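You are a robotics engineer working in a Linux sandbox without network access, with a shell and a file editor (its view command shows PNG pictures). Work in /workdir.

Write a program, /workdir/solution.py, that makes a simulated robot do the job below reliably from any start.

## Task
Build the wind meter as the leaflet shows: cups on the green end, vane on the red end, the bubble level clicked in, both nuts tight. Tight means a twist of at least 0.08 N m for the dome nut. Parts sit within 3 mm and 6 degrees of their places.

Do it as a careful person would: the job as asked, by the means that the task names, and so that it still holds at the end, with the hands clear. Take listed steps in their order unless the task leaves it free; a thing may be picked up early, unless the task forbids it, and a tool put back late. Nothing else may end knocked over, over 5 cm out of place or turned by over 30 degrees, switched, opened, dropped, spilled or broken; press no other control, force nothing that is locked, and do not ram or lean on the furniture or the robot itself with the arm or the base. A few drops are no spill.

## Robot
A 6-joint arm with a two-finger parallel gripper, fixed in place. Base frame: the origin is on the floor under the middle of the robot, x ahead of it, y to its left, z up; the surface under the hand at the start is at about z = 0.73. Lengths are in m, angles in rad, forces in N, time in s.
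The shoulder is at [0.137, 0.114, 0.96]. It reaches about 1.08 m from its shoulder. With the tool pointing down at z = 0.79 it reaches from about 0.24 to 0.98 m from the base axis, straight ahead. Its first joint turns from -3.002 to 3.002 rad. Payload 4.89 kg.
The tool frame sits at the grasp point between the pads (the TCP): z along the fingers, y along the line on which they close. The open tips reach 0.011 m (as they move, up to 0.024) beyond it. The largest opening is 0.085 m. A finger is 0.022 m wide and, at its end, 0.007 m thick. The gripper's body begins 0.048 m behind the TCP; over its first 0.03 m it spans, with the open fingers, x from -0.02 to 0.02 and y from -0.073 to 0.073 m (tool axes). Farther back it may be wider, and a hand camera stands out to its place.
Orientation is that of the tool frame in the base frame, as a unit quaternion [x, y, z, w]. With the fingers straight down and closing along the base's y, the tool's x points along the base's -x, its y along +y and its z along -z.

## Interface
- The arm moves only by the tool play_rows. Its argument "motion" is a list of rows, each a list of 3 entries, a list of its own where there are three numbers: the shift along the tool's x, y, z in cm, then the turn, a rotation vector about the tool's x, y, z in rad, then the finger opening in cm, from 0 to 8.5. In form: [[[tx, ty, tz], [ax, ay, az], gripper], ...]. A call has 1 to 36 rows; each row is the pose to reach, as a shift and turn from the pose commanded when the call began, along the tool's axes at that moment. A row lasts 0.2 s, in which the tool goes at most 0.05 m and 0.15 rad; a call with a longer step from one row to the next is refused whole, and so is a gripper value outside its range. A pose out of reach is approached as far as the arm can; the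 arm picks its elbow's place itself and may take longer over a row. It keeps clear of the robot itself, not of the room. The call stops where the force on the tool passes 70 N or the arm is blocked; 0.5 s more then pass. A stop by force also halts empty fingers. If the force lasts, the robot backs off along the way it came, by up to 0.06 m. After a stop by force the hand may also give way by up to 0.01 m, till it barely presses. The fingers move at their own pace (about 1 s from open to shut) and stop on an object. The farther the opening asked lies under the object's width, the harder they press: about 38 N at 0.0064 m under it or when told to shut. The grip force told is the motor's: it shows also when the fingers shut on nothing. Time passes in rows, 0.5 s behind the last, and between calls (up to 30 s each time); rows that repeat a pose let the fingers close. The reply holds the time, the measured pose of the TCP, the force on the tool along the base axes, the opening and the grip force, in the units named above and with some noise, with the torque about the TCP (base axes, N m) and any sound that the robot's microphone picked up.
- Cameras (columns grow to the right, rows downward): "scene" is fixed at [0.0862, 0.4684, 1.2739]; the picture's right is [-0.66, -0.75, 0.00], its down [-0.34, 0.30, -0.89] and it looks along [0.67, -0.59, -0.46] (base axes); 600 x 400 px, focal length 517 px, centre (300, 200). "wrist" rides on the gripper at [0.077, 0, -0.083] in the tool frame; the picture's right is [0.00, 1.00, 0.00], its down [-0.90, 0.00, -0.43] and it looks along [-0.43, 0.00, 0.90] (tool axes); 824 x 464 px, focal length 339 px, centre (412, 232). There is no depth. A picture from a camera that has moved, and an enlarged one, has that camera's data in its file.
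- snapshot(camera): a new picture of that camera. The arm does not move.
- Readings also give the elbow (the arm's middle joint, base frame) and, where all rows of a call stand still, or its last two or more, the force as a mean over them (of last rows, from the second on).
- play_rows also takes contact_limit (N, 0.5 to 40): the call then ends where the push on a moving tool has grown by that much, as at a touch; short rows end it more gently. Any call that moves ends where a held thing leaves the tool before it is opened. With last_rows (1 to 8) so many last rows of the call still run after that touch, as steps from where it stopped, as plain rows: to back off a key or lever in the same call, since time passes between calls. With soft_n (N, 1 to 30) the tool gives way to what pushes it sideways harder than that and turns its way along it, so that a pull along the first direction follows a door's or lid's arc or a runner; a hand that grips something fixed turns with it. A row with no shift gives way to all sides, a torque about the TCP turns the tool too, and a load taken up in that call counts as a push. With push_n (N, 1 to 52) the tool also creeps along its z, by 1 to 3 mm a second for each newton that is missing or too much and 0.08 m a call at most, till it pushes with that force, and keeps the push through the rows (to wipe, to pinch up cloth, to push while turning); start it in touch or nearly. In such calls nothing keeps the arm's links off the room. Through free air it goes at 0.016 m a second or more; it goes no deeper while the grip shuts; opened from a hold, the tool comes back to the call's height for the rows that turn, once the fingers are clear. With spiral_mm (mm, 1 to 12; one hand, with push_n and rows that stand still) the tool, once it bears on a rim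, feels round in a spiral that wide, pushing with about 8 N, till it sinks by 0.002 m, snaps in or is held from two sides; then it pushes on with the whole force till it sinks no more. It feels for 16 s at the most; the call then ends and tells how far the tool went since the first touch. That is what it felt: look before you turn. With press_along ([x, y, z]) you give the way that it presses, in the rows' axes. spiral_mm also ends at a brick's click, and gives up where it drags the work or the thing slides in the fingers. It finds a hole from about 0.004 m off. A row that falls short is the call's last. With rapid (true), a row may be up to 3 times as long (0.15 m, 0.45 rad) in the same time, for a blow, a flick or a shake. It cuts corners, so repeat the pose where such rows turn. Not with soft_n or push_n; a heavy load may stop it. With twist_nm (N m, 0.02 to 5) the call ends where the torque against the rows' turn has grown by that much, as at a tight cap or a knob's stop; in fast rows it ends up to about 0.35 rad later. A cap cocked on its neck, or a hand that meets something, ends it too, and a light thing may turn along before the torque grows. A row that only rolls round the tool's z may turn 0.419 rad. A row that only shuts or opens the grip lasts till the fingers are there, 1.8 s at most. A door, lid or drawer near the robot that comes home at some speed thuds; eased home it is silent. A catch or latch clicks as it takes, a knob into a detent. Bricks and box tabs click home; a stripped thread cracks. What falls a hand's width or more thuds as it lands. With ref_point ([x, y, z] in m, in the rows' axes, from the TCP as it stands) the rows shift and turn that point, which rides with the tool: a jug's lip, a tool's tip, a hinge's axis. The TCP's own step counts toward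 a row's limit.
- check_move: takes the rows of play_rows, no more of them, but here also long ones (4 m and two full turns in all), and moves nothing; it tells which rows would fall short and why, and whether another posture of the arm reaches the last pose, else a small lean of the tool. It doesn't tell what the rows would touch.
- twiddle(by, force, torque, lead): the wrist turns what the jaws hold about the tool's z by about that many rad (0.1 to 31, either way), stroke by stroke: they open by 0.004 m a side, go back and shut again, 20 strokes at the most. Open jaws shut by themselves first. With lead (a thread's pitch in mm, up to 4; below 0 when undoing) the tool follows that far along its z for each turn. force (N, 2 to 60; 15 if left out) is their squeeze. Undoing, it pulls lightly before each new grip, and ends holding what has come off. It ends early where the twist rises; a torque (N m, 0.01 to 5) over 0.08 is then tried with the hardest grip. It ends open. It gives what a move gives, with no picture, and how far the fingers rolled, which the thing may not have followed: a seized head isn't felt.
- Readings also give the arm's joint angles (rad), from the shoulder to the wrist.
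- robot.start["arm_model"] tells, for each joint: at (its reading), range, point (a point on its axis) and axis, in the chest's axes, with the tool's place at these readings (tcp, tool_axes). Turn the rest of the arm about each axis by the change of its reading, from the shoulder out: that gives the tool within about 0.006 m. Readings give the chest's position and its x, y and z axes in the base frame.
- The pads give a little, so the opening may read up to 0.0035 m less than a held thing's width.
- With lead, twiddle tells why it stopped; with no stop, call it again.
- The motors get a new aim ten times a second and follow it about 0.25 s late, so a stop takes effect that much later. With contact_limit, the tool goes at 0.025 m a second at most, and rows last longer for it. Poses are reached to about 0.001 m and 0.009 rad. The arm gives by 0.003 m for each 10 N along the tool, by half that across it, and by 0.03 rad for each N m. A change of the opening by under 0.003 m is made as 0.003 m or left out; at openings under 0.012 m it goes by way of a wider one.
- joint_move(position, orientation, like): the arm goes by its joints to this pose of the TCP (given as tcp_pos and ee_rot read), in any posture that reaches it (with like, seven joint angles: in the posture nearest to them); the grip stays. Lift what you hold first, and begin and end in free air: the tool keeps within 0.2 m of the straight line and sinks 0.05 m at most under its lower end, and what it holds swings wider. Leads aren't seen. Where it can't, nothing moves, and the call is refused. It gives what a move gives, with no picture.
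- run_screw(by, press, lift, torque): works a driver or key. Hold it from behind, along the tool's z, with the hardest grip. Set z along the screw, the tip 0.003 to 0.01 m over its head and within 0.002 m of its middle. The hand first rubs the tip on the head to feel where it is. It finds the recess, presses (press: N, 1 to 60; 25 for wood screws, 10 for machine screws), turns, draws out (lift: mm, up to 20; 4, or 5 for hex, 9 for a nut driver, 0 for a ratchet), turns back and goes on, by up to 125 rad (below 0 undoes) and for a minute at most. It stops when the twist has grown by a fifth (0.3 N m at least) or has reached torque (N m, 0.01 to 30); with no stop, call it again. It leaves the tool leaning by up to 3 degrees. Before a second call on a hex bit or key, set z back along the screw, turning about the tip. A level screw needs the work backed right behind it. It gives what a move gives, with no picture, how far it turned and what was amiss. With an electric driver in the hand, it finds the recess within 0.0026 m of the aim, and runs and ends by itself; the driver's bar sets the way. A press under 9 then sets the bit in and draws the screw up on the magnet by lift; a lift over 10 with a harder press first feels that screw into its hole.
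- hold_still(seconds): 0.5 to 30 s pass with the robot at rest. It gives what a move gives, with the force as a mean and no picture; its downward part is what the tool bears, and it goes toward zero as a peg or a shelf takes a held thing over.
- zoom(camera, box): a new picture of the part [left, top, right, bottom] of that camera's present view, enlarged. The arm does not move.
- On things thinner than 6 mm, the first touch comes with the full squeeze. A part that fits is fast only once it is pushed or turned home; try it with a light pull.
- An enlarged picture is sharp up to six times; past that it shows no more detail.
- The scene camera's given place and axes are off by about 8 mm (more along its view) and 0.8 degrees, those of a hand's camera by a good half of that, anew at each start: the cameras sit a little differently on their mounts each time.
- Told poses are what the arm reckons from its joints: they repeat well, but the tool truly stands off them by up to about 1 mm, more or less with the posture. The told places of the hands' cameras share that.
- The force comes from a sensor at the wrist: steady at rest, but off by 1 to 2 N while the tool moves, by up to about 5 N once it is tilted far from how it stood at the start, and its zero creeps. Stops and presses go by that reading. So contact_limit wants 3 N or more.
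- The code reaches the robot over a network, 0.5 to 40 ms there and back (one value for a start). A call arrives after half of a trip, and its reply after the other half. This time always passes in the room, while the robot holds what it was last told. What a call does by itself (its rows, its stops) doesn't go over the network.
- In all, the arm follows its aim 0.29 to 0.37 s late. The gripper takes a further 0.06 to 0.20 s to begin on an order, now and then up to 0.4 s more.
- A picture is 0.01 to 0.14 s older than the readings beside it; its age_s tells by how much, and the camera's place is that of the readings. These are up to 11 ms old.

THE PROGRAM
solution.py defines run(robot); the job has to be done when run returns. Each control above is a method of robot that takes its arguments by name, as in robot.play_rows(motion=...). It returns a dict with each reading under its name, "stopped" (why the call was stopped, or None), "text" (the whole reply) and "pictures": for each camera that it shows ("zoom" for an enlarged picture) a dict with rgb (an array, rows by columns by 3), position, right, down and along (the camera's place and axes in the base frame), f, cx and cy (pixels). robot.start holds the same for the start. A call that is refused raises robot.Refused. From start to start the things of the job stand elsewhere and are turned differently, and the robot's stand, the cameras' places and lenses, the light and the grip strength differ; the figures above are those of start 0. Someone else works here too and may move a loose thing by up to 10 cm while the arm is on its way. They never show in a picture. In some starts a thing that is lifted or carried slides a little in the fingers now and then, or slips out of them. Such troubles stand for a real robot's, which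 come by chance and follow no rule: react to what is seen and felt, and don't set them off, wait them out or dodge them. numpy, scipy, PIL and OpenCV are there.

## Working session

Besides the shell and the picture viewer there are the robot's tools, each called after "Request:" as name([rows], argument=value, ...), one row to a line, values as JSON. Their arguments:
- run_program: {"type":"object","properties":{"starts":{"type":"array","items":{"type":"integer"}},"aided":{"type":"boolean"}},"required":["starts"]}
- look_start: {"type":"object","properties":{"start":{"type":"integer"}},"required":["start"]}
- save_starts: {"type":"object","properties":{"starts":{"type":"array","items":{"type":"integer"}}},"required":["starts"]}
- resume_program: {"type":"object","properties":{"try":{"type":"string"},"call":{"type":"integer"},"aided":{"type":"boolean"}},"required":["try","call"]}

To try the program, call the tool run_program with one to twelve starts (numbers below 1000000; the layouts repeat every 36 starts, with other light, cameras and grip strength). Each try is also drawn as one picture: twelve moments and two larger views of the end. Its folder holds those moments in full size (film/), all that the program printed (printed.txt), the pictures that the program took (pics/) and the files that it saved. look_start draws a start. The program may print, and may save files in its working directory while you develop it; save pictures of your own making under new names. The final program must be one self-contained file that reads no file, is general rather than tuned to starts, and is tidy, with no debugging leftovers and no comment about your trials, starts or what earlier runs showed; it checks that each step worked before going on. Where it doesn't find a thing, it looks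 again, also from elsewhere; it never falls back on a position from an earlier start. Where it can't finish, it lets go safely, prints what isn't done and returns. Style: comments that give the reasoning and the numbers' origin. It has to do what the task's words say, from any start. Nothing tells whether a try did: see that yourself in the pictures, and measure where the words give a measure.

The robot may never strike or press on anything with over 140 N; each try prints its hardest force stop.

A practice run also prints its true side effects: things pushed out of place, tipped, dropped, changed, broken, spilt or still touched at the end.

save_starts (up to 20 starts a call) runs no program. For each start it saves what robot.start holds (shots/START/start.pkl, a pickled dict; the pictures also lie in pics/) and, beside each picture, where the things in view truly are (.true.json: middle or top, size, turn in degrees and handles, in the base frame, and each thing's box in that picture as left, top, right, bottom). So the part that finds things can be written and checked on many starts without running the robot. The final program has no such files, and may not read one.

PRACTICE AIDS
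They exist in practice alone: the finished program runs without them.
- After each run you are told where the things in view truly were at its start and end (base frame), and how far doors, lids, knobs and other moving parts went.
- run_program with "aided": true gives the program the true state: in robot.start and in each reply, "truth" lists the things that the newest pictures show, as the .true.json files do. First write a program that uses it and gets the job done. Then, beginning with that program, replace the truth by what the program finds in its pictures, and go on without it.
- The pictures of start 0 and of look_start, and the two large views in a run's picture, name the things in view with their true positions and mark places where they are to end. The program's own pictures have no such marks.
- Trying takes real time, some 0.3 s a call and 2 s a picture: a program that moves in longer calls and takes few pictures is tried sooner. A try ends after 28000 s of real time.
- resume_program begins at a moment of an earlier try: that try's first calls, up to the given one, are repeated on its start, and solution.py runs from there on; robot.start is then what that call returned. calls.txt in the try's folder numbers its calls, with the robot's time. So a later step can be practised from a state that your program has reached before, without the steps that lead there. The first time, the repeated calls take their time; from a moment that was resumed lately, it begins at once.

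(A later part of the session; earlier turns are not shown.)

```bash
cd /workdir/dev; cat p7_hand.py
```

```text
# ----------------------------------------------------------------------------------------
# Handling: taking parts, checking them in the hand, pushing them home, putting them down
# ----------------------------------------------------------------------------------------

FIXTURES = [CROSS_ARM, CUP_RACK, VANE_RACK, LEAFLET]
PARTS = [LEVEL, SPEED_SENSOR, DIRECTION_SENSOR, TALL_HOUSING, SHORT_HOUSING, BEARING, BEARING,
         CUP_HUB, VANE_HUB, CUP, CUP, CUP, TAIL, POINTER, NUT, NUT]
HUBS = (CUP_HUB, VANE_HUB)
PEGGED = (CUP, TAIL, POINTER)

# How a round part is held, in mm: its width there, and how far the tips stay over its underside.
HOLDS = {LEVEL: (20, 5.5), SPEED_SENSOR: (27, 1.8), DIRECTION_SENSOR: (27, 1.8), TALL_HOUSING: (27, 25),
         SHORT_HOUSING: (38, 3), BEARING: (18.8, 0), CUP_HUB: (42, 3), VANE_HUB: (42, 3), NUT: (24, 2.5)}
PLAY = 10 * MM      # the fingers open this much wider than a part
SQUEEZE = 7 * MM    # and shut this much narrower, which gives their full force
YAWS = np.arange(-180, 180, 15) * DEG
LEANS = np.array([0, 10, -10, 20, -20, 30, -30, 40, -40]) * DEG
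# Where to try next when a part catches. Bores and sockets take a miss of about 0.7 mm.
ASIDE = [radius * MM * level_way((first + angle) * DEG)
         for radius, first in ((0.8, 0), (1.4, 45), (2.0, 0)) for angle in (0, 180, 90, 270)]
SPINE = np.r_[np.arange(40)[:, None] * X, np.arange(1, 10)[:, None] * -Z] * MM    # the middle of stem and peg


class Grip:
    """The hand's pose in a part's frame, the part's width there, and how unwelcome the grip is.

    Pads that come at a stem askew roll it square as they shut.
    """

    def __init__(self, hand, width, cost, askew=0.0):
        self.hand, self.width, self.cost, self.askew = hand, width, cost, askew

    def on(self, part):
        return part.place @ turn(self.askew * X) @ self.hand


def pads_on(height, yaw, lean, width, low_corner=12 * MM):
    """The hand with the lowest point of its tips at a height. Leaning, it holds near that corner."""
    along = low_corner * np.sin(np.clip(lean, -30 * DEG, 30 * DEG))
    height += (PAD_HALF - abs(along)) * abs(np.sin(lean))
    return shift(height * Z) @ pointing_down(yaw, lean) @ shift([-along, 0, -tip_reach(width)])


def round_grips(shape, leans=LEANS):
    width, tips = np.array(HOLDS[shape]) * MM
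    return [Grip(pads_on(tips, yaw, lean, width), width, 6 * abs(lean)) for lean in leans for yaw in YAWS]


def stem_grips(shape):
    """Grips with the pads flat on the stem. At yaw 0 the camera is on the peg's side and sees it.

    A part that stands in its rack or hub is held just outside the peg's head, with the tips
    level with the stem's underside. One that lies is held from the side, outside the hub's rim.
    """
    width, middle = 2 * STEM_HALF, (13 if shape is POINTER else 16) * MM
    grips = [Grip(shift(middle * X) @ pads_on(-2.3 * MM, yaw, 0, width), width, yaw) for yaw in (0, np.pi)]
    grips += [Grip(shift((middle + 6 * MM) * X) @ pads_on(-2.8 * MM, yaw, lean, width, 0), width, 4 + yaw + 6 * abs(lean))
              for lean in 1.2 * LEANS[1:5] for yaw in (0, np.pi) if shape is not POINTER]
    return grips + [Grip(shift((middle + 6 * MM) * X) @ turn(side * X) @ pads_on(-depth, yaw, lean, width, 0), width,
                         2 + yaw + 3 * abs(lean) + (5 * MM - depth) / MM)
                    for side in (-90 * DEG, 90 * DEG) for lean in 1.2 * LEANS[:7]
                    for depth in (5 * MM, 3 * MM) for yaw in (0, np.pi)]


def rough_grips(shape):
    """All grips on stem or peg that touch nothing else of the part. They serve to move it, not to fit it."""
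    width, grips = 2 * STEM_HALF, []
    for middle, side, lean, depth, yaw in itertools.product((11, 16, 21, 26), YAWS[::6], 1.4 * LEANS, (6, 3), (0, np.pi)):
        hand = shift(middle * MM * X) @ turn(side * X) @ pads_on(-depth * MM, yaw, lean, width, 0)
        if hand_gap(hand, width + 2 * MM, shape.skin) > 0.5 * MM:
            grips += [Grip(hand, width, 4 * abs(roll) + 2 * abs(lean) + (6 - depth) / 2, roll) for roll in 1.75 * LEANS[:5]]
    # Closing along the stem, the pads meet the peg squarely however the part has rolled.
    for side, aside, depth, yaw in itertools.product(YAWS, (-7, 0, 7), (3, 1), (-90 * DEG, 90 * DEG)):
        hand = shift(SPINE[-1]) @ turn(side * X) @ shift(aside * MM * Y) @ pads_on(-depth * MM, yaw, 0, PEG_WIDTH)
        if hand_gap(hand, PEG_WIDTH + 3 * MM, shape.skin) > 1.2 * MM:
            grips.append(Grip(hand, PEG_WIDTH, 3 - depth / 2))
    return grips


def pinched(place):
    """The point of stem or peg that lies between the tips, given the part's place in the tool frame."""
    spine = apply(place, SPINE)
    return spine[length(spine - (tip_reach(PEG_WIDTH) - 4 * MM) * Z).argmin()]


def squared(place):
    """A part's place in the tool frame once the pads have shut on its stem or peg: flat between them, and centred."""
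    face, pivot = place[:3, np.abs(place[1, :3]).argmax()], pinched(place)
    normal = np.cross(face * np.sign(face[1]), Y)
    return shift(pivot * (1, 0, 1)) @ turn(unit(normal) * np.arcsin(length(normal))) @ shift(-pivot) @ place


def way_out(hand):
    """The most nearly upward way that runs along the pads."""
    return unit(Z - hand[2, 1] * hand[:3, 1])


class Hands(Bench):
    def __init__(self, robot):
        super().__init__(robot)
        self.down = Z   # which way was down, in the tool frame, when the held part was taken
        self.fit_to_use = False     # whether it may be fitted as it is held

    def holders(self, part):
        """The stand or rack that a part is in. The fingers come close to it, and go by feel there."""
        return [thing for thing in self.things if part.place[2, 2] > 0.9 and (
            thing.shape is BEARING_STAND and length((thing.middle - part.middle)[:2]) < 8 * MM
            or thing.shape in (CUP_RACK, VANE_RACK) and part.shape in PEGGED
            and (np.abs(apply(inverse(thing.place), part.place[:3, 3])[:2]) < (8 * MM, thing.shape.high[1])).all())]

    def merit(self, space, hand, width, travel, floor):
        """The room, in mm up to 5, for the open hand on its way in, less a little for an awkward wrist."""
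        flipped = is_sideways(hand)
        joints = self.arm.solve(hand, flipped)
        # The last 1.5 mm are gone by feel, so a touch there does no harm.
        room = -1 if joints is None else min(
            space.gap(shift(height * (Z if flipped else way_out(hand))) @ hand, width + PLAY, flipped, floor)
            for height in (1.5 * MM, travel / 2, travel + 15 * MM))
        if room < 0.5 * MM:
            return -np.inf
        return min(room / MM, 5) - 0.5 * abs(joints[5]) - 3 * flipped * abs(np.cos(joints[4]))

    def choose_grip(self, part, grips, seats, travel, spared=()):
        """The grip and the number of the seat that leave most room at both ends of the carry, or None.

        seats holds pairs of a place for the part and how unwelcome that is. The spared things
        do not count there.
        """
        here, there = self.space(part, *self.holders(part), loaded=False), self.space(part, *spared, loaded=False)
        floor = part.points[:, 2].min() if part.shape in PEGGED else 0
        known, best = {}, (-np.inf, None)

        def at_seat(hand, width):
            key = tuple(np.round(hand[:3].ravel(), 4) + 0.0)
            if key not in known:
                known[key] = self.merit(there, hand, width, travel, MAT_TOP - 2 * MM)
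            return known[key]

        for grip in sorted(grips, key=lambda g: g.cost):
            if 10 - grip.cost < best[0] + 0.5:
                break
            hand = grip.on(part)
            if hand[2, 2] > -0.6:
                continue
            total = self.merit(here, hand, grip.width, 30 * MM, floor) - grip.cost
            if total == -np.inf or total + 5 < best[0] or hand_gap(hand, grip.width + 7 * MM, part.points) < 0.5 * MM:
                continue
            for number, (seat, cost) in enumerate(seats):
                if total + 5 - cost > best[0] + 0.5:
                    merit = total + at_seat(seat @ grip.hand, grip.width) - cost
                    best = max(best, (merit, (grip, number)), key=lambda choice: choice[0])
        if best[1]: print("   grip", round(best[0], 1), show(best[1][0].hand), best[1][1])    #DEV
        return best[1]

    def choose_seat(self, seats, travel, costs=0):
        """The number of the seat that leaves most room to the hand, as it holds the part."""
        space = self.space(loaded=False)
        merits = [self.merit(space, self.hand_for(seat), self.arm.width, travel, MAT_TOP - 2 * MM) for seat in seats]
        if max(merits) == -np.inf:
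            raise Trouble(f"there is no room to put the {self.held.shape.name} in its place")
        return int(np.argmax(np.subtract(merits, costs)))

    def inspect(self, part, tilts=None):
        """Fix a part's place by two close looks from different sides."""
        shape, place, views = part.shape, part.place, []
        near = shift(part.middle + 70 * MM * Z) @ pointing_down(self.arm.bearing(part.middle))
        if shape in PEGGED:
            for slant in (0, 40 * DEG):
                points = np.r_[part.points + 8 * MM, part.points - 8 * MM]
                views.append(self.look_at([part], points, near, slant, views, 0.5 * slant * place[:3, 0], 0.16))
            # Only a socket holds such a part upright, and that holds it true.
            if tilts or self.holders(part):
                place = shift(place[:3, 3]) @ turn(heading(place[:3, 0]) * Z)
                place, met = search(views, shape, place, slack(4, tilts or [0.3, 1, 4]))
            else:
                place, met = max((search(views, shape, place @ turn(roll * X), slack(4, [12, 5, 4]))
                                  for roll in np.array([0, -25, 25]) * DEG), key=lambda found: found[1])
        else:
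            turns = 10 * DEG if shape in HUBS else 0.0
            for slant in (0, 30 * DEG):
                views.append(self.look_at([part], apply(place, shape.skin), near, slant, views))
                place, met = locate(views[-1:], shape, place, 5 * MM, turns)
                if met < 0.3:
                    break
            place, met = fit(views, shape, place, slack([3, 3, 2], [0.01, 0.01, 3 if turns else 0.01]))
        print("   seen", shape.name, round(met, 2), show(place), "moved", show(inverse(part.place) @ place)); tile("seen", views, shape, place)    #DEV
        if met < 0.4:
            raise Trouble(f"the {shape.name} is not where it was")
        part.place = place

    def take(self, part, grip):
        arm, hand, shape = self.arm, grip.on(part), part.shape
        above = shift(30 * MM * way_out(hand)) @ hand
        self.go(above, grip.width + PLAY)
        arm.move(blend(hand, above, 0.5), step=15 * MM)
        if arm.feel(hand[:3, 3] - arm.aim[:3, 3], step=2.5 * MM):
            if arm.place[2, 3] > hand[2, 3] + 2.5 * MM:
                arm.move(above)
                raise Trouble(f"the fingers met something at the {shape.name}")
            arm.move(raised(arm.place, 1 * MM))
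        arm.grip(grip.width - SQUEEZE)
        print("   took", round(arm.width * 1e3, 1), arm.force, show(inverse(hand) @ arm.place))    #DEV
        if not grip.width - 3.5 * MM < arm.width < grip.width + (1.2 if shape in PEGGED and not grip.askew else 2.5) * MM:
            arm.grip(grip.width + PLAY)
            arm.move(above)
            raise Trouble(f"the fingers missed the {shape.name}")
        view = self.look_in_hand(shape, part.place)
        if shape in PEGGED:
            part.place = squared(inverse(view.hand) @ part.place)
        else:
            # The part still stands on its ground, so its height is sure and one look tells the rest.
            place, met = locate([view], shape, part.place, 2.5 * MM, 2 * DEG * (shape in HUBS))
            print("   gripped", round(met, 2), show(inverse(part.place) @ place)); tile("gripped", [view], shape, place)    #DEV
            part.place = inverse(view.hand) @ place
        self.things.remove(part)
        self.fit_to_use = True
        self.held, self.down, arm.loaded = part, -arm.place[2, :3], True
        dump_held(self, view, "standing")    #DEV
        arm.move(above, step=10 * MM)

    def look_in_hand(self, shape, place):
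        """A picture of a part between the fingers, or of its peg alone where that faces the camera."""
        peg_shows = shape in PEGGED and place[:3, 0] @ self.arm.place[:3, 0] < 0
        return self.look(apply(place, shape.skin[shape.skin[:, 0] < 5 * MM] if peg_shows else shape.skin))

    def check_held(self):
        """See whether the part has moved between the fingers.

        One picture tells little along its line of sight. So the part is taken to have slid
        downward and turned between the pads, and that only where it fits clearly better.
        """
        arm, part = self.arm, self.held
        if not arm.holding:
            raise Trouble(f"the {part.shape.name} is not in the hand")
        view = self.look_in_hand(part.shape, arm.place @ part.place)
        dump_held(self, view, "carried")    #DEV
        pivot = pinched(part.place) if part.shape in PEGGED else part.middle
        frame = shift(pivot) @ turn(np.cross(Z, self.down))
        shape, frame = assembled("held", [(part.shape, inverse(frame) @ part.place)]), view.hand @ frame
        stayed, met = fit([view], shape, frame, slack([0.03, 0.3, 0.3], [0.02, 0.2, 0.02]))
        places = spread(stayed, (shift, Z, 6 * MM, 0.4 * MM), (turn, Y, 16 * DEG, 2 * DEG))
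        moved = places[rate_places([view], shape, places, 0.4 * MM).argmax()]
        moved, better = fit([view], shape, moved, slack([0.05, 0.1, 1], [0.02, 1.5, 0.02]), 0.8 * MM)
        print("   in hand", round(met, 2), show(inverse(frame) @ stayed), round(better, 2), show(inverse(frame) @ moved), round(arm.width * 1e3, 1))    #DEV
        tile("held %.2f" % met, [view], shape, stayed)    #DEV
        if better > met + 0.2: print("   SLID"); tile("slid %.2f" % better, [view], shape, moved)    #DEV
        part.place = inverse(view.hand) @ (moved if better > met + 0.2 else stayed) @ inverse(frame) @ view.hand @ part.place

    def hand_for(self, place):
        return place @ inverse(self.held.place)

    def let_go(self, height):
        """Open the fingers and draw them away from the part, to a height over it. Gives the part."""
        arm, part = self.arm, self.held
        part.place = arm.place @ part.place
        self.things.append(part)
        self.held, arm.loaded = None, False
        arm.grip(max(arm.opening, min(arm.width + PLAY, OPEN)))
        if is_sideways(arm.aim):
            arm.move(arm.aim @ shift(-25 * MM * Z), step=10 * MM)
        self.rise(height)
        return part

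    def rise(self, height):
        """Go up. The robot halts once on the way if it takes the parting for a lost hold."""
        goal = raised(self.arm.aim, height)
        if self.arm.move(goal, step=20 * MM):
            self.arm.move(goal, step=20 * MM)

    def spare_places(self, part):
        """Ways for a part to rest at a free spot of the mat, each with how unwelcome it is."""
        rolls = {CUP: (90, 65, 115, 140, 40, -90), TAIL: (90, -90), POINTER: (90, -90, 135, -135)}.get(part.shape)
        attitudes = [lying(part.shape, roll * DEG) for roll in rolls] if rolls else [SAME]
        return [(shift(spot) @ turn(yaw * Z) @ attitude, 2 * rank)
                for rank, attitude in enumerate(attitudes) for spot in self.free_spots(part) for yaw in YAWS[::3]]

    def set_down(self, place):
        self.go(self.hand_for(raised(place, 25 * MM)))
        self.check_held()
        self.arm.move(self.hand_for(raised(place, 12 * MM)))
        self.arm.feel(-20 * MM * Z, step=1.5 * MM)
        self.let_go(45 * MM)

    def lay_nearer(self, part):
        """Take a part in whatever way there is, and lay it where any grip is open."""
        places = self.spare_places(part)
        grips = rough_grips(part.shape) if part.shape in PEGGED else round_grips(part.shape)
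        choice = self.choose_grip(part, [grip for grip in grips if not (grip.askew and self.holders(part))], places, 10 * MM)
        if choice is not None:
            print("   lay nearer", part.shape.name, show(part.place), show(places[choice[1]][0]), show(choice[0].on(part)))    #DEV
            self.take(part, choice[0])
            self.fit_to_use = False
            self.set_down(places[choice[1]][0])
        return choice is not None

    def drag_clear(self, part):
        """Where the fingers find no room round a part, put their tips on it and draw it into the open."""
        arm, space = self.arm, self.space(part)
        spot = apply(part.place, BOWL if part.shape is CUP else part.shape.middle)
        spot[2] = part.points[length((part.points - spot)[:, :2]) < 20 * MM, 2].max()
        options = []
        for way, yaw, lean in itertools.product(map(level_way, YAWS[::2]), YAWS[::2], LEANS[:7]):
            hands = [shift(spot + step * way) @ pads_on(0, yaw, lean, 0, 0) for step in (0, 20 * MM, 40 * MM)]
            if arm.solve(raised(hands[0], 30 * MM)) is not None and min(space.gap(hand, 0) for hand in hands) > 2 * MM:
                room = sum(space.tree.query(part.points[::4] + step * way + 3 * MM * Z)[0].clip(0, 20 * MM).mean()
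                           for step in (10 * MM, 25 * MM, 40 * MM))
                options.append((room - 0.01 * abs(lean) + 0.002 * way @ unit(arm.base - spot), hands))
        if not options:
            raise Trouble(f"there is no room to take the {part.shape.name}")
        first, _, last = max(options, key=lambda option: option[0])[1]
        print("   drag", show(first), show(last))    #DEV
        self.go(raised(first, 30 * MM), 0)
        arm.move(raised(first, 6 * MM))
        arm.feel((part.points[:, 2].min() + 2 * MM - spot[2] - 6 * MM) * Z, step=1.5 * MM)
        print("   drag touch", show(inverse(first) @ arm.place), arm.force)    #DEV
        arm.move(raised(arm.aim, -1.5 * MM))
        arm.feel(last[:3, 3] - first[:3, 3], 12, 4 * MM)
        self.rise(40 * MM)

    def lower(self, seat, stages, near, threaded=0.0, along=0.0):
        """Lower the held part by feel until it rests near its seat.

        stages holds heights over the seat, each with the length of the rows that lead to it.
        Where the part catches it is lifted and tried just beside. Under the height threaded
        the shaft is in its bore and would only be dragged along; there it is rubbed instead.
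        """
        arm, hand = self.arm, self.hand_for(seat)
        for aside in ASIDE:
            for level, step in stages:
                way = hand[2, 3] + level - arm.aim[2, 3]
                if way < -step and arm.feel(way * Z, step=step):
                    break
            height = arm.place[2, 3] - hand[2, 3]
            print("   lowered", show(inverse(seat) @ arm.place @ self.held.place), arm.force)    #DEV
            if height < -2.5 * MM or not arm.holding:
                break
            if height < near:
                return
            if height > threaded:
                arm.move(shift(aside) @ raised(hand, height + 2 * MM), rest=1)
            elif not self.rub(along):
                break
        self.rise(max(stages[0][0] - height, 0) + 20 * MM)
        raise Trouble(f"the {self.held.shape.name} does not go into its place")

    def rub(self, along, press=2 * MM):
        """Press on with about 4 N and rub through the middle, in ever new directions. True once the hand gives."""
        arm = self.arm
        start, height = arm.aim, arm.place[2, 3]
        pressed = raised(start, -press)
        for way in (level_way(along + angle * DEG) for angle in (0, 90, 45, 135, 0, 90)):
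            arm.move(pressed, shift(1.5 * MM * way) @ pressed, shift(-1.5 * MM * way) @ pressed, pressed, step=1 * MM, rest=1)
            print("      rub %.1f" % ((arm.place[2, 3] - height) / MM), arm.force)    #DEV
            if (height - arm.place[2, 3]) / press > 0.65:
                return True
        arm.move(start)
        return False
```

```bash
cd /workdir/dev; sed -n 1,300p p8_job.py
```

```text
# ----------------------------------------------------------------------------------------
# The job
# ----------------------------------------------------------------------------------------

TIGHT = 0.14    # N m; the 0.08 asked for, and room for the wrist's sensor to read high
LEVEL_HEIGHT = 51.7 * MM
ASTRIDE = 10 * MM   # an opening that takes a shaft, with 2 mm to spare on each side


class End:
    """One end of the cross arm: its shaft, and the heights in mm at which its parts come to sit."""

    def __init__(self, offset, top, heights, sockets):
        self.offset, self.top = offset, top * MM
        self.heights = {shape: height * MM for shape, height in heights.items()}
        self.sockets = sockets      # what goes into the hub, by the socket's angle
        self.filled = {}
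        self.tip = None             # where the shaft's tip is
        self.measured = False       # whether its height has been seen too
        self.parts = []

    def part(self, *shapes):
        return next((part for part in self.parts if part.shape in shapes), None)

    @property
    def rotor(self):
        """The hub and what stands in its sockets."""
        return [part for part in self.parts if part.shape in HUBS + PEGGED]

    def seat(self, shape):
        return shift(self.tip + (self.heights[shape] - self.top) * Z)


def socket_at(angle):
    """A part's place in a hub's frame."""
    return turn(angle * Z) @ shift([SOCKET_RADIUS, 0, HUB_FACE + STEM_HALF])


def about(point, angle):
    return shift(point) @ turn(angle * Z) @ shift(-point)


class Job(Hands):
    def __init__(self, robot):
        super().__init__(robot)
        self.green = End(GREEN, 135.6, {SPEED_SENSOR: 51.5, TALL_HOUSING: 51.8, BEARING: 98.4, CUP_HUB: 104.5, NUT: 126.6},
                         {angle * DEG: CUP for angle in (0, 120, 240)})
        self.red = End(RED, 113.6, {DIRECTION_SENSOR: 51.5, SHORT_HOUSING: 51.8, BEARING: 76.4, VANE_HUB: 82.5, NUT: 104.6},
                       {np.pi: TAIL, 0.0: POINTER})
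        self.ends = self.green, self.red
        self.fitted = []

    # Keeping track

    @property
    def cross_arm(self):
        return self.all(CROSS_ARM)[0]

    @property
    def north(self):
        """The way that the arrow on the cross arm points."""
        return heading(self.red.tip - self.green.tip)

    @property
    def loose(self):
        return [thing for thing in self.things if thing.shape in PARTS and thing not in self.fitted]

    @property
    def wanted(self):
        """The parts that should be lying about."""
        shapes = list(PARTS)
        for thing in self.fitted + [self.held] * bool(self.held):
            shapes.remove(thing.shape)
        return shapes

    def loose_parts(self, shape):
        """Those of a shape: first any that the cups will overhang, then lying ones, which like a free hub."""
        found = [thing for thing in self.loose if thing.shape is shape]
        if not found:
            raise Trouble(f"the {shape.name} is not in sight")
        found = [thing for thing in found if thing.score > 0.45] or found
        return sorted(found, key=lambda part: (min(length((part.place[:3, 3] - self.green.tip)[:2]), 0.16),
                                               part.place[2, 2] > 0.9, -self.space(part).tree.query(part.middle)[0]))

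    def take_stock(self, views):
        plan = self.plan_of(views)
        self.things = take_stock(plan, FIXTURES, [])
        if not self.all(CROSS_ARM):
            raise Trouble("the cross arm is not in sight")
        self.things += take_stock(plan, PARTS, self.things)
        self.things += [Thing(BEARING_STAND, raised(t.place, -ORIGIN_HEIGHT[BEARING])) for t in self.all(BEARING)]
        for end in self.ends:
            end.tip = apply(self.cross_arm.place @ end.offset, end.top * Z)
        print("   stock", len(self.things), [(t.shape.name[:9], round(t.score, 2)) for t in self.things if t.score < 0.45])    #DEV

    def find_everything(self):
        views = self.first_survey()
        self.take_stock(views)
        if not any(self.calibrate_on(bearing, views)
                   for bearing in sorted(self.all(BEARING), key=lambda thing: length(thing.middle - self.arm.base))):
            raise Trouble("the camera could not be squared up")
        self.take_stock(views)
        if len(self.loose) < len(PARTS):
            self.survey_again(20 * DEG)

    def survey_again(self, slant=0.0):
        views = self.overview(slant)
        for found in take_stock(self.plan_of(views), FIXTURES, []):
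            for known in self.all(found.shape) or [found]:
                if found.shape is CROSS_ARM:
                    # Once the housings are on, its two ends look alike.
                    place = found.place @ turn((found.place[:3, 0] @ known.place[:3, 0] < 0) * np.pi * Z)
                    if length(apply(place, CROSS_ARM.skin) - known.points).max() > 4 * MM:
                        self.move_assembly(place @ inverse(known.place))
                else:
                    self.things = [thing for thing in self.things if thing is not known] + [found]
        kept = [thing for thing in self.things if thing not in self.loose]
        plan = self.plan_of(views, [self.cross_arm] + self.fitted)
        self.things = kept + take_stock(plan, self.wanted, [t for t in kept if t.shape is not BEARING_STAND])
        print("   again", len(self.loose), "of", len(self.wanted), [(t.shape.name[:9], round(t.score, 2)) for t in self.loose if t.score < 0.45])    #DEV

    def move_assembly(self, change):
        for thing in [self.cross_arm] + self.fitted:
            thing.place = change @ thing.place
        for end in self.ends:
            end.tip = apply(change, end.tip)

    def note_tip(self, end, tip):
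        for part in end.parts:
            part.place = shift(tip - end.tip) @ part.place
        end.tip = tip
        middle = (self.green.tip + self.red.tip) / 2
        self.cross_arm.place = shift([*middle[:2], MAT_TOP]) @ turn(self.north * Z)

    def note_turn(self, end, angle):
        for part in end.rotor:
            part.place = about(end.tip, angle) @ part.place

    def note_fitted(self, part, seat, end):
        part.place = seat
        self.fitted.append(part)
        end.parts.append(part)

    def note_loose(self, part, end):
        self.fitted.remove(part)
        end.parts.remove(part)
        end.filled = {angle: other for angle, other in end.filled.items() if other is not part}

    def find_tip(self, end, near):
        """Look at a shaft's tip: twice, unless its height is known."""
        place, views = shift(end.tip), []
        points = apply(place, SHAFT_TIP.skin[SHAFT_TIP.skin[:, 2] > -9 * MM])
        for slant in (0,) if end.measured else (30 * DEG, 0):
            views.append(self.look_at([self.cross_arm] + end.parts, points, near, slant, views, distance=0.14))
            views[-1].covers = end.rotor[:1]
            place = locate(views[-1:], SHAFT_TIP, place, 9 * MM)[0]
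            place = locate(views[-1:], SHAFT_TIP, place, 2 * MM)[0]
        place, met = fit(views, SHAFT_TIP, place, slack([3, 3, 0.1 if end.measured else 2], 0.01))
        print("   tip", round(met, 2), show(place)[:3], "moved", (place[:3, 3] - end.tip) / MM); tile("tip", views, SHAFT_TIP, place)    #DEV
        if met < 0.5:
            raise Trouble("the tip of a shaft is not where it was")
        end.measured = True
        self.note_tip(end, place[:3, 3])

    def find_rotor(self, end, near):
        """Look from two sides at a hub, which may have turned on its shaft. Gives the views."""
        hub, views = end.rotor[0], []
        top = end.part(NUT) or Thing(SHAFT_TIP, shift(end.tip))
        whole = assembled("rotor", [(part.shape, inverse(hub.place) @ part.place) for part in end.rotor + [top]])
        place, points = hub.place, hub.middle + 1.4 * (hub.points - hub.middle)
        for slant in (0, 35 * DEG):
            views.append(self.look_at([self.cross_arm] + end.parts, points, near, slant, views))
            if len(views) == 1:
                place = locate(views, whole, place, 6 * MM, 60 * DEG if hub.shape is CUP_HUB else np.pi)[0]
        place, met = locate(views, whole, place, 2 * MM, 4 * DEG)
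        if len(end.filled) < len(end.sockets):
            # Parts droop in their sockets, so the hub alone gives the last tenths.
            for view in views:
                view.covers = [Thing(part.shape, place @ inverse(hub.place) @ part.place) for part in end.rotor[1:]]
            place, met = fit(views, hub.shape, place, slack([2, 2, 0.5], [0.05, 0.05, 3]))
        print("   rotor", round(met, 2), show(place), "moved", show(inverse(hub.place) @ place)); tile("rotor", views, hub.shape if len(end.filled) < len(end.sockets) else whole, place)    #DEV
        if met < 0.3:
            raise Trouble(f"the {hub.shape.name} is not where it was")
        self.note_turn(end, heading(place[:3, 0]) - heading(hub.place[:3, 0]))
        self.note_tip(end, end.tip + (place[:3, 3] - hub.place[:3, 3]) * (1, 1, 0))
        return views

    def over(self, end):
        return shift(end.tip + 60 * MM * Z) @ pointing_down(self.arm.bearing(end.tip))

    # Moves that several steps share

    def plan_pick(self, shape, grips, seats, travel, spared=()):
        """A part that can be taken to one of the seats, its grip and the seat's number."""
        for _ in range(5):
            parts = self.loose_parts(shape)
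            for part in parts:
                self.inspect(part)
                choice = self.choose_grip(part, grips, seats, travel, spared)
                if choice is not None:
                    return part, *choice
            overhanging = [end for end in self.ends for other in end.rotor[1:]
                           if length((other.points - parts[0].middle)[:, :2]).min() < 0.09]
            if overhanging and self.holders(parts[0]):
                self.turn_rotor(overhanging[0], 45 * DEG)
                raise Trouble(f"the {overhanging[0].rotor[0].shape.name} had to be turned out of the way")
            if not any(self.lay_nearer(part) for part in parts):
                self.drag_clear(parts[0])
                self.survey_again()
        raise Trouble(f"there is no room to take the {shape.name}")

    def carry(self, shape, ends, seat, travel, yaws=YAWS, leans=LEANS):
        """Take a round part, unless it is in the hand already, and hold it just over its way in.

        seat is a function, as the cross arm is looked at on the way. Gives the place aimed at.
        """
        if not self.held:
            seats = [(seat() @ turn(yaw * Z), 0) for yaw in yaws]
            self.take(*self.plan_pick(shape, round_grips(shape, leans), seats, travel)[:2])
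        turned = turn(yaws[self.choose_seat([seat() @ turn(yaw * Z) for yaw in yaws], travel)] * Z)
        for end in ends:
            self.find_tip(end, self.hand_for(raised(seat() @ turned, travel + 20 * MM)))
        place = seat() @ turned
        self.go(self.hand_for(raised(place, travel + 15 * MM)))
        self.check_held()
        self.arm.settle(self.hand_for(raised(place, travel + 3 * MM)))
        return place

    def push(self, height, hardest, end=None, sound=None):
        """Push down, 2.5 mm or about 5 N at a time, until the tool stands firm near a height.

        The cross arm starts to tip at 9 N on an end, 65 mm outside its foot. Aiming inward
        holds it up by its shaft. Gives how far short of the height the tool has stayed.
        """
        arm = self.arm
        arm.move(rest=2)
        start, zero, force, inward, stalls = arm.aim, arm.force[2], 0.0, np.zeros(3), 0
        sag, depth, step = start[2, 3] - arm.place[2, 3], 0.0, 2.5 * MM
        for _ in range(40):
            before, depth = arm.place[2, 3], depth + step
            if end:
                lever = 65 * MM / (before - MAT_TOP - 20 * MM)
                inward = unit((self.cross_arm.middle - end.tip) * (1, 1, 0)) * max(force - 4, 0) * lever
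            stopped = arm.move(shift(inward / STIFFNESS - depth * Z) @ start, step=5 * MM, rest=2)
            force, short, gone = arm.force[2] - zero, arm.place[2, 3] - height, before - arm.place[2, 3]
            print("      push %.1f" % (short / MM), arm.force, (arm.place[:2, 3] - start[:2, 3]) / MM, arm.width)    #DEV
            step = 5 * MM if gone > 0.7 * step and short > 11 * MM else 2.5 * MM
            stalls = stalls + 1 if gone < 0.7 * MM and short < 4.5 * MM else 0
            firm = stalls >= (2 if short < 1 * MM else 4)
            if stopped or force > hardest or short < -3 * MM or firm or (sound and sound in arm.told):
                break
        arm.move(shift((arm.place[2, 3] + sag - start[2, 3] + 0.5 * MM) * Z) @ start, step=5 * MM, rest=1)
        return short

    def tips_over(self, top, clear):
        """Bring the shut fingertips clear above top, whose y is the line to close on. Gives the hand on it."""
        arm = self.arm
        hands = [top @ pads_on(0, yaw, 0, 0, 0) for yaw in (0, np.pi)]
        hands = [hand for hand in hands if arm.solve(raised(hand, clear)) is not None]
        if not hands:
            raise Trouble("there is no room to press")
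        hand = min(hands, key=lambda h: abs(arm.solve(raised(h, clear))[5] - arm.joints[5]))
        self.go(raised(hand, clear), 0)
        return hand

    def leaning_hands(self, end, change=SAME, leans=(22, 19, 16)):
        """Hands astride a shaft, their tips on the outer edge of a seated bearing; the best first.

        Friction between pad and steel is only about 0.3. With their ends sloping by 22 degrees
        the tips push toward the foot without slipping, at any force. Gives those within reach.
        """
        top, middle = apply(change @ end.seat(BEARING), 6 * MM * Z), apply(change, self.cross_arm.middle)
        for lean, veer in sorted(itertools.product(leans, (0, 10, -10, 20, -20)), key=lambda pair: abs(pair[1]) / 4 - pair[0]):
            yaw = heading(middle - top) + veer * DEG
            hands = [shift(top - 8 * MM * level_way(yaw)) @ pointing_down(yaw + turned, lean * DEG * np.cos(turned))
                     @ shift(-tip_reach(ASTRIDE) * Z) for turned in (0, np.pi)]
            hands = [hand for hand in hands if all(self.arm.solve(raised(hand, h)) is not None for h in (-10 * MM, 45 * MM))]
            yield from sorted(hands, key=lambda hand: abs(self.arm.solve(raised(hand, 45 * MM))[5] - self.arm.joints[5]))

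    def press_with_tips(self, hand, hardest, end=None, sound=None, height=0.0):
        """From above, touch what stands a height over hand, push it down there and come back up."""
        arm = self.arm
        clear = arm.aim[2, 3] - hand[2, 3]
        arm.settle(raised(hand, clear))
        if clear < height + 12 * MM or not arm.feel((height + 6 * MM - clear) * Z, step=4 * MM):
            arm.feel((hand[2, 3] + height - 2 * MM - arm.aim[2, 3]) * Z, step=2 * MM)
        print("   tips touch %.1f" % ((arm.place[2, 3] - hand[2, 3]) / MM), arm.width)    #DEV
        short = self.push(hand[2, 3], hardest, end, sound)
        self.rise(clear - short)
        return short

    def turn_rotor(self, end, angle):
        """Turn a hub on its shaft by its rim. The pads sit 6 mm toward a socket, clear of the other two."""
        arm, hub, space = self.arm, end.rotor[0], self.space(*end.rotor)
        width = HOLDS[hub.shape][0] * MM
        options = []
        for socket, yaw, lean in itertools.product(end.sockets, (0, np.pi), LEANS[:5]):
            hand = hub.place @ turn(socket * Z) @ shift(6 * MM * X) @ pads_on(7 * MM, yaw, lean, width, 0)
```

```bash
cd /workdir/dev; sed -n 301,620p p8_job.py
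```

```text
            path = [about(hub.place[:3, 3], share * angle) @ hand for share in np.linspace(0, 1, 13)]
            joints = [arm.solve(raised(hand, 40 * MM)) for hand in path]
            if (all(j is not None for j in joints) and np.abs(np.diff(joints, axis=0)).max() < 1
                    and min(hand_gap(path[0], width + PLAY, part.points) for part in end.rotor) > 1.5 * MM
                    and min(space.gap(hand, width + PLAY) for hand in path) > 1.5 * MM):
                options.append((10 * abs(lean) + abs(joints[0][5] - arm.joints[5]), path))
        if not options:
            raise Trouble(f"the {hub.shape.name} cannot be turned")
        path = min(options, key=lambda option: option[0])[1]
        self.go(raised(path[0], 40 * MM), width + PLAY)
        arm.move(raised(path[0], 28 * MM))
        if not arm.feel(-28 * MM * Z, step=3 * MM):
            arm.grip(width - SQUEEZE)
            stopped = arm.move(*path[1:], rest=2, twist_nm=0.3)
            print("   turned", np.degrees(angle), arm.width, arm.force, stopped, re.findall("ft_torque.*", arm.told)[-2:])    #DEV
            self.note_turn(end, heading(arm.place[:3, 1]) - heading(path[0][:3, 1]))
            arm.grip(width + PLAY)
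        self.rise(path[0][2, 3] + 40 * MM - arm.aim[2, 3])

    # The steps

    def bring_near(self):
        """Slide the cross arm in a little if the fingers cannot point straight down or lean over a shaft."""
        arm, cross_arm, width = self.arm, self.cross_arm, 28 * MM

        def in_reach(change, spare=5 * MM):
            change = shift(spare * level_way(arm.bearing(cross_arm.middle))) @ change
            tips = [apply(change, end.tip) for end in self.ends]
            return (all(arm.solve(shift(tip + 45 * MM * Z) @ pointing_down(arm.bearing(tip))) is not None for tip in tips)
                    and all(next(self.leaning_hands(end, change, [20]), None) is not None for end in self.ends))

        if in_reach(SAME):
            return
        space, middle, inward = self.space(cross_arm), cross_arm.place[:3, 3], arm.bearing(cross_arm.middle) + np.pi
        # It stays within 4 cm and 24 degrees of where it stood.
        moves = sorted(itertools.product(np.arange(0, 41, 5) * MM, np.arange(-75, 76, 25) * DEG, np.arange(-24, 25, 3) * DEG),
                       key=lambda move: length(np.divide(move, (50 * MM, 10, 30 * DEG))))
        hands = [cross_arm.place @ pads_on(38 * MM, yaw, lean, width, 0) for lean in LEANS[:3] for yaw in (0, np.pi)]
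        for way, veer, turned in moves:
            changes = [shift(share * way * level_way(inward + veer)) @ about(middle, share * turned) for share in (0, 0.5, 1)]
            if in_reach(changes[-1], 8 * MM) and all(
                    space.tree.query(apply(change, cross_arm.points))[0].min() > 4 * MM for change in changes[1:]):
                hand = next((hand for hand in hands if arm.solve(raised(hand, 40 * MM)) is not None
                             and all(space.gap(change @ hand, width + PLAY) > 4 * MM for change in changes)), None)
                if hand is not None:
                    break
        else:
            raise Trouble("there is no room to bring the cross arm within reach")
        print("   bring", way, np.degrees([veer, turned]))    #DEV
        self.go(raised(hand, 40 * MM), width + PLAY)
        arm.move(raised(hand, 22 * MM))
        if arm.feel(-22 * MM * Z, step=3 * MM) or abs(arm.grip(width - SQUEEZE) - width) > 3 * MM:
            arm.grip(width + PLAY)
            self.rise(30 * MM)
            raise Trouble("the fingers missed the cross arm")
        before = arm.place
        arm.move(raised(hand, 2 * MM), raised(changes[-1] @ hand, 2 * MM), changes[-1] @ hand, step=4 * MM, rest=2)
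        print("   dragged", show(inverse(changes[-1] @ hand) @ arm.place), arm.force)    #DEV
        self.move_assembly(changes[-1] if length((arm.place - changes[-1] @ before)[:3, 3]) < 3 * MM else SAME)
        arm.grip(width + PLAY)
        self.rise(40 * MM)
        self.survey_again()
        if not in_reach(SAME, 2 * MM):
            raise Trouble("the cross arm did not come within reach")

    def click_level_in(self):
        arm = self.arm

        def seat():
            return shift(np.mean([end.tip + (LEVEL_HEIGHT - end.top) * Z for end in self.ends], 0))

        for _ in range(3):
            place = self.carry(LEVEL, self.ends, seat, 3 * MM)
            arm.told = ""
            self.push(self.hand_for(place)[2, 3] - 0.5 * MM, 45, sound="snap")
            level = self.let_go(25 * MM)
            if "snap" not in arm.told:
                # The fingers may slide along it before it clicks; their tips cannot.
                self.inspect(level)
                if length((level.place - place)[:2, 3]) > 1.2 * MM:
                    continue
                hand = self.tips_over(raised(self.cross_arm.place, place[2, 3] + 12 * MM - MAT_TOP), 12 * MM)
                if self.press_with_tips(raised(hand, -0.5 * MM), 55, sound="snap") > 1 * MM and "snap" not in arm.told:
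                    continue
            level.place = place
            self.fitted.append(level)
            return
        raise Trouble("the bubble level does not click in")

    def slide_on(self, shape, end):
        """Sensors, housings and hubs slide freely down their shaft."""
        yaws = {VANE_HUB: [self.north], CUP_HUB: self.arm.bearing(end.tip) + np.array([90, 210, 330]) * DEG}.get(shape, YAWS)
        travel = end.top - end.heights[shape]
        seat = self.carry(shape, [end], lambda: end.seat(shape), travel, yaws)
        # The rows are short where the bore meets the tip and, 10 mm on, the step at the thread's end.
        bore = travel - 20 * MM * (shape in (TALL_HOUSING, SHORT_HOUSING))
        stages = (bore + 3 * MM, 3 * MM), (bore - 16 * MM, 1.5 * MM), (5 * MM, 3 * MM), (-5 * MM, 1 * MM)
        self.lower(seat, stages, 2 * MM, bore - 3 * MM, self.north)
        self.note_fitted(self.let_go(travel + 15 * MM), seat, end)

    def press_bearing_on(self, end):
        """It takes up to 30 N all the way, far more than the pads hold. So it is set on, then pushed."""
        travel = end.top - end.heights[BEARING]
        if end.part(BEARING):
            self.find_tip(end, self.over(end))
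        else:
            place = self.carry(BEARING, [end], lambda: raised(end.seat(BEARING), travel - 2 * MM), 2 * MM, leans=LEANS[:3])
            self.arm.feel(-7 * MM * Z)
            self.push(self.hand_for(place)[2, 3], 11, end)
            self.note_fitted(self.let_go(18 * MM), place, end)
        for _ in range(4):
            height = self.bearing_height(end)
            if height < 1.5 * MM:
                end.part(BEARING).place = end.seat(BEARING)
                return
            if height < 4.5 * MM:
                self.centre_housing(end)
            hand = next(self.leaning_hands(end), None)
            if hand is None:
                raise Trouble("the shaft is out of reach")
            self.go(raised(hand, travel + 8 * MM), ASTRIDE)
            self.press_with_tips(hand, 52, end, height=height)
            self.find_tip(end, self.arm.aim)
        raise Trouble("the ball bearing is not home")

    def bearing_height(self, end):
        """How far a bearing stands over its seat. Under load the arm's own height tells that too loosely."""
        bearing, seat, travel = end.part(BEARING), end.seat(BEARING), end.top - end.heights[BEARING]
        points = np.r_[apply(seat, BEARING.skin), apply(raised(seat, travel), BEARING.skin)]
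        view = self.look_at([self.cross_arm] + end.parts, points, self.arm.aim, 35 * DEG)
        places = spread(raised(seat, travel / 2), (shift, Z, travel / 2 + 1 * MM, 0.5 * MM))
        place = places[rate_places([view], BEARING, places, 0.8 * MM).argmax()]
        if place[2, 3] < seat[2, 3] + travel / 2:
            place[:2, 3] = fit([view], SHAFT_TIP, shift(end.tip), slack([1, 1, 0.05], 0.01))[0][:2, 3]
        bearing.place, met = fit([view], BEARING, place, slack([0.2, 0.2, 2], 0.01))
        print("   bearing", round(met, 2), show(inverse(seat) @ bearing.place)); tile("bearing", [view], BEARING, bearing.place)    #DEV
        if met < 0.4:
            self.note_loose(bearing, end)
            raise Trouble("the ball bearing did not stay on its shaft")
        return bearing.place[2, 3] - seat[2, 3]

    def centre_housing(self, end):
        """A housing has more play on its shaft than the bearing has in its recess, whose rim may so be in the way."""
        arm, housing = self.arm, end.part(TALL_HOUSING, SHORT_HOUSING)
        space, (width, tips) = self.space(*end.parts), np.array(HOLDS[housing.shape]) * MM
        hands = [housing.place @ pads_on(tips, yaw, lean, width) for yaw in YAWS for lean in LEANS[:3]]
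        hand = max(hands, key=lambda hand: self.merit(space, hand, width, 50 * MM, MAT_TOP) + 9 * abs(hand[2, 2]))
        self.go(raised(hand, 65 * MM), width + PLAY)
        if not arm.feel(-65 * MM * Z, step=4 * MM):
            arm.grip(width - SQUEEZE)
            if self.rub(self.north, -2 * MM):
                arm.move(hand, step=1 * MM)
            arm.grip(width + PLAY)
        self.rise(hand[2, 3] + 65 * MM - arm.aim[2, 3])
        self.find_tip(end, arm.aim)

    def plug_in(self, shape, end, count=1):
        """Stand a cup, the tail or the pointer in a socket, unless so many are there already."""
        if sum(part.shape is shape for part in end.parts) < count:
            self.stand_in_socket(shape, end)
        else:
            self.find_rotor(end, self.over(end))
        self.check_plugged(end, *list(end.filled.items())[-1])

    def stand_in_socket(self, shape, end):
        arm, hub = self.arm, end.rotor[0]
        free = [angle for angle, kind in end.sockets.items() if kind is shape and angle not in end.filled]
        if not self.held:
            turns = np.arange(-180, 180, 15) * DEG
            options = list(itertools.product(free, turns))
            seats = [(hub.place @ socket_at(angle + turned), (3 + abs(turned)) * bool(turned)) for angle, turned in options]
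            # The hub may be turned first, so its other parts count as they stand to the socket.
            others = np.concatenate([apply(inverse(socket_at(free[0])) @ socket_at(angle), kind.skin)
                                     for angle, kind in end.sockets.items() if angle != free[0]])
            grips = [grip for grip in stem_grips(shape) if hand_gap(grip.hand, grip.width + PLAY, others) > 3 * MM]
            part, grip, number = self.plan_pick(shape, grips, seats, 2 * PEG_DEPTH, end.rotor[1:])
            if options[number][1]:
                self.turn_rotor(end, options[number][1])
                self.inspect(part)
            self.take(part, grip)
        angle = free[self.choose_seat([hub.place @ socket_at(angle) for angle in free], 2 * PEG_DEPTH)]
        self.find_rotor(end, self.hand_for(raised(hub.place @ socket_at(angle), 40 * MM)))
        seat = hub.place @ socket_at(angle)
        self.go(self.hand_for(raised(seat, 32 * MM)), flipped=is_sideways(self.hand_for(seat)))
        self.check_held()
        arm.settle(self.hand_for(raised(seat, PEG_DEPTH + 5 * MM)))
        self.lower(seat, ((-4 * MM, 1 * MM),), 4.5 * MM)
        end.filled[angle] = self.let_go(30 * MM)
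        self.note_fitted(end.filled[angle], seat, end)

    def check_plugged(self, end, angle, part):
        """A part's play lets it droop by some 5 degrees, which lifts its head by 1 mm, until the nut is on."""
        hub = end.rotor[0]
        for _ in range(2):
            try:
                self.inspect(part, [2, 4, 6])
            except Trouble:
                self.note_loose(part, end)
                raise
            seen, part.place = part.place, hub.place @ socket_at(angle)
            self.note_turn(end, wrap(heading(seen[:3, 0]) - heading(part.place[:3, 0])))
            off = inverse(part.place) @ seen
            print("   sits", show(off))    #DEV
            if length(off[:2, 3]) < 3.5 * MM and off[2, 3] < 2.5 * MM and off[2, 2] > np.cos(11 * DEG):
                return
            self.press_with_tips(self.tips_over(part.place @ shift([4 * MM, 0, STEM_HALF]), 22 * MM), 10, end)
        raise Trouble(f"the {part.shape.name} does not sit in its socket")

    def align(self, end):
        """Turn a rotor as the leaflet draws it: a cup toward the middle, the pointer along the arrow."""
        hub = end.rotor[0]
        for _ in range(3):
            self.find_rotor(end, self.over(end))
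            angle = wrap(self.north - heading(hub.place[:3, 0]), 2 * np.pi / (3 if hub.shape is CUP_HUB else 1))
            print("   off north %.1f" % np.degrees(angle))    #DEV
            if abs(angle) < 3 * DEG:
                return
            self.turn_rotor(end, angle)

    def screw_nut_on(self, end):
        """The thread takes six turns, after which the twist rises."""
        arm, width, travel = self.arm, HOLDS[NUT][0] * MM, end.top - end.heights[NUT]
        if not end.part(NUT):
            seat = self.carry(NUT, [end], lambda: end.seat(NUT), travel, leans=LEANS[:1])
            arm.feel(-9 * MM * Z)
            print("   nut touch", show(inverse(seat) @ arm.place @ self.held.place))    #DEV
            arm.move(raised(arm.aim, -1.5 * MM))
            self.things.append(self.held)
            self.note_fitted(self.held, raised(seat, 6 * MM), end)
            self.held, arm.loaded = None, False
        else:
            hand = shift(end.part(NUT).place[:3, 3]) @ pads_on(3 * MM, arm.bearing(end.tip), 0, width)
            self.go(raised(hand, 25 * MM), width + PLAY)
            if arm.feel(-25 * MM * Z, step=3 * MM):
                self.rise(25 * MM)
                raise Trouble("the fingers met something at a dome nut")
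        nut, turned, stopped = end.part(NUT), 0.0, None
        for _ in range(6):
            rolled, stopped = arm.twiddle(min(31, 52 - turned), TIGHT)
            turned += rolled
            if stopped or turned > 48:
                break
        arm.grip(max(arm.width, width + PLAY))
        self.rise(30 * MM)
        nut.place = end.seat(NUT)
        views = self.find_rotor(end, self.over(end))
        places = spread(raised(end.seat(NUT), 3 * MM), (shift, Z, 5 * MM, 0.3 * MM))
        nut.place, met = fit(views, NUT, places[rate_places(views, NUT, places, 0.3 * MM).argmax()], slack([1, 1, 1], 0.01))
        print("   nut", round(met, 2), round(turned, 1), stopped, show(inverse(end.seat(NUT)) @ nut.place)); tile("nut", views, NUT, nut.place)    #DEV
        if met < 0.3:
            self.note_loose(nut, end)
            raise Trouble("a dome nut did not stay on its shaft")
        if "twist" not in (stopped or "") or nut.place[2, 3] - end.seat(NUT)[2, 3] > 2 * MM:
            raise Trouble("a dome nut is not tight")

    def steps(self):
        """The leaflet's steps, in its order."""
        green, red = self.ends
        return [("find the parts", self.find_everything),
                ("bring the cross arm within reach", self.bring_near),
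                ("click the bubble level in", self.click_level_in),
                ("put the speed sensor on", self.slide_on, SPEED_SENSOR, green),
                ("put the direction sensor on", self.slide_on, DIRECTION_SENSOR, red),
                ("put the tall housing on", self.slide_on, TALL_HOUSING, green),
                ("put the short housing on", self.slide_on, SHORT_HOUSING, red),
                ("press the green end's bearing on", self.press_bearing_on, green),
                ("press the red end's bearing on", self.press_bearing_on, red),
                ("put the cup hub on", self.slide_on, CUP_HUB, green),
                ("put the vane hub on", self.slide_on, VANE_HUB, red),
                ("plug the first cup in", self.plug_in, CUP, green, 1),
                ("plug the second cup in", self.plug_in, CUP, green, 2),
                ("plug the third cup in", self.plug_in, CUP, green, 3),
                ("plug the tail in", self.plug_in, TAIL, red),
                ("plug the pointer in", self.plug_in, POINTER, red),
                ("turn the cups as drawn", self.align, green),
                ("turn the vane as drawn", self.align, red),
                ("screw the green end's nut tight", self.screw_nut_on, green),
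                ("screw the red end's nut tight", self.screw_nut_on, red)]

    def attempt(self, step, *arguments):
        """Do a step. After a trouble, look over the bench again, each time from elsewhere, and retry."""
        for slant in (None, 0.0, 20 * DEG, -12 * DEG, 10 * DEG, 0.0):
            try:
                if slant is not None:
                    self.recover(slant)
                return step(*arguments)
            except (Trouble, self.arm.robot.Refused) as trouble:
                print(f"Trouble: {trouble}")
                last = trouble
        raise Trouble(last)

    def recover(self, slant):
        """A part that is still in the hand gets one more try; after that it is taken afresh."""
        if self.held and not self.arm.holding:
            self.held, self.arm.loaded = None, False
        if self.all(CROSS_ARM):
            self.survey_again(slant)
        if not self.fit_to_use:
            self.put_aside()
        self.fit_to_use = False

    def put_aside(self):
        if self.held and self.arm.holding:
            places = self.spare_places(self.held)
            self.set_down(places[self.choose_seat([place for place, _ in places], 10 * MM, [cost for _, cost in places])][0])

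    def withdraw(self):
        """Lay down what the hand still holds, and stand clear of the work."""
        self.put_aside()
        spot = self.arm.base + 0.45 * level_way(heading(self.arm.place[:3, 3] - self.arm.base)) + 0.07 * Z
        self.go(shift(spot) @ pointing_down(self.arm.bearing(spot)))
```

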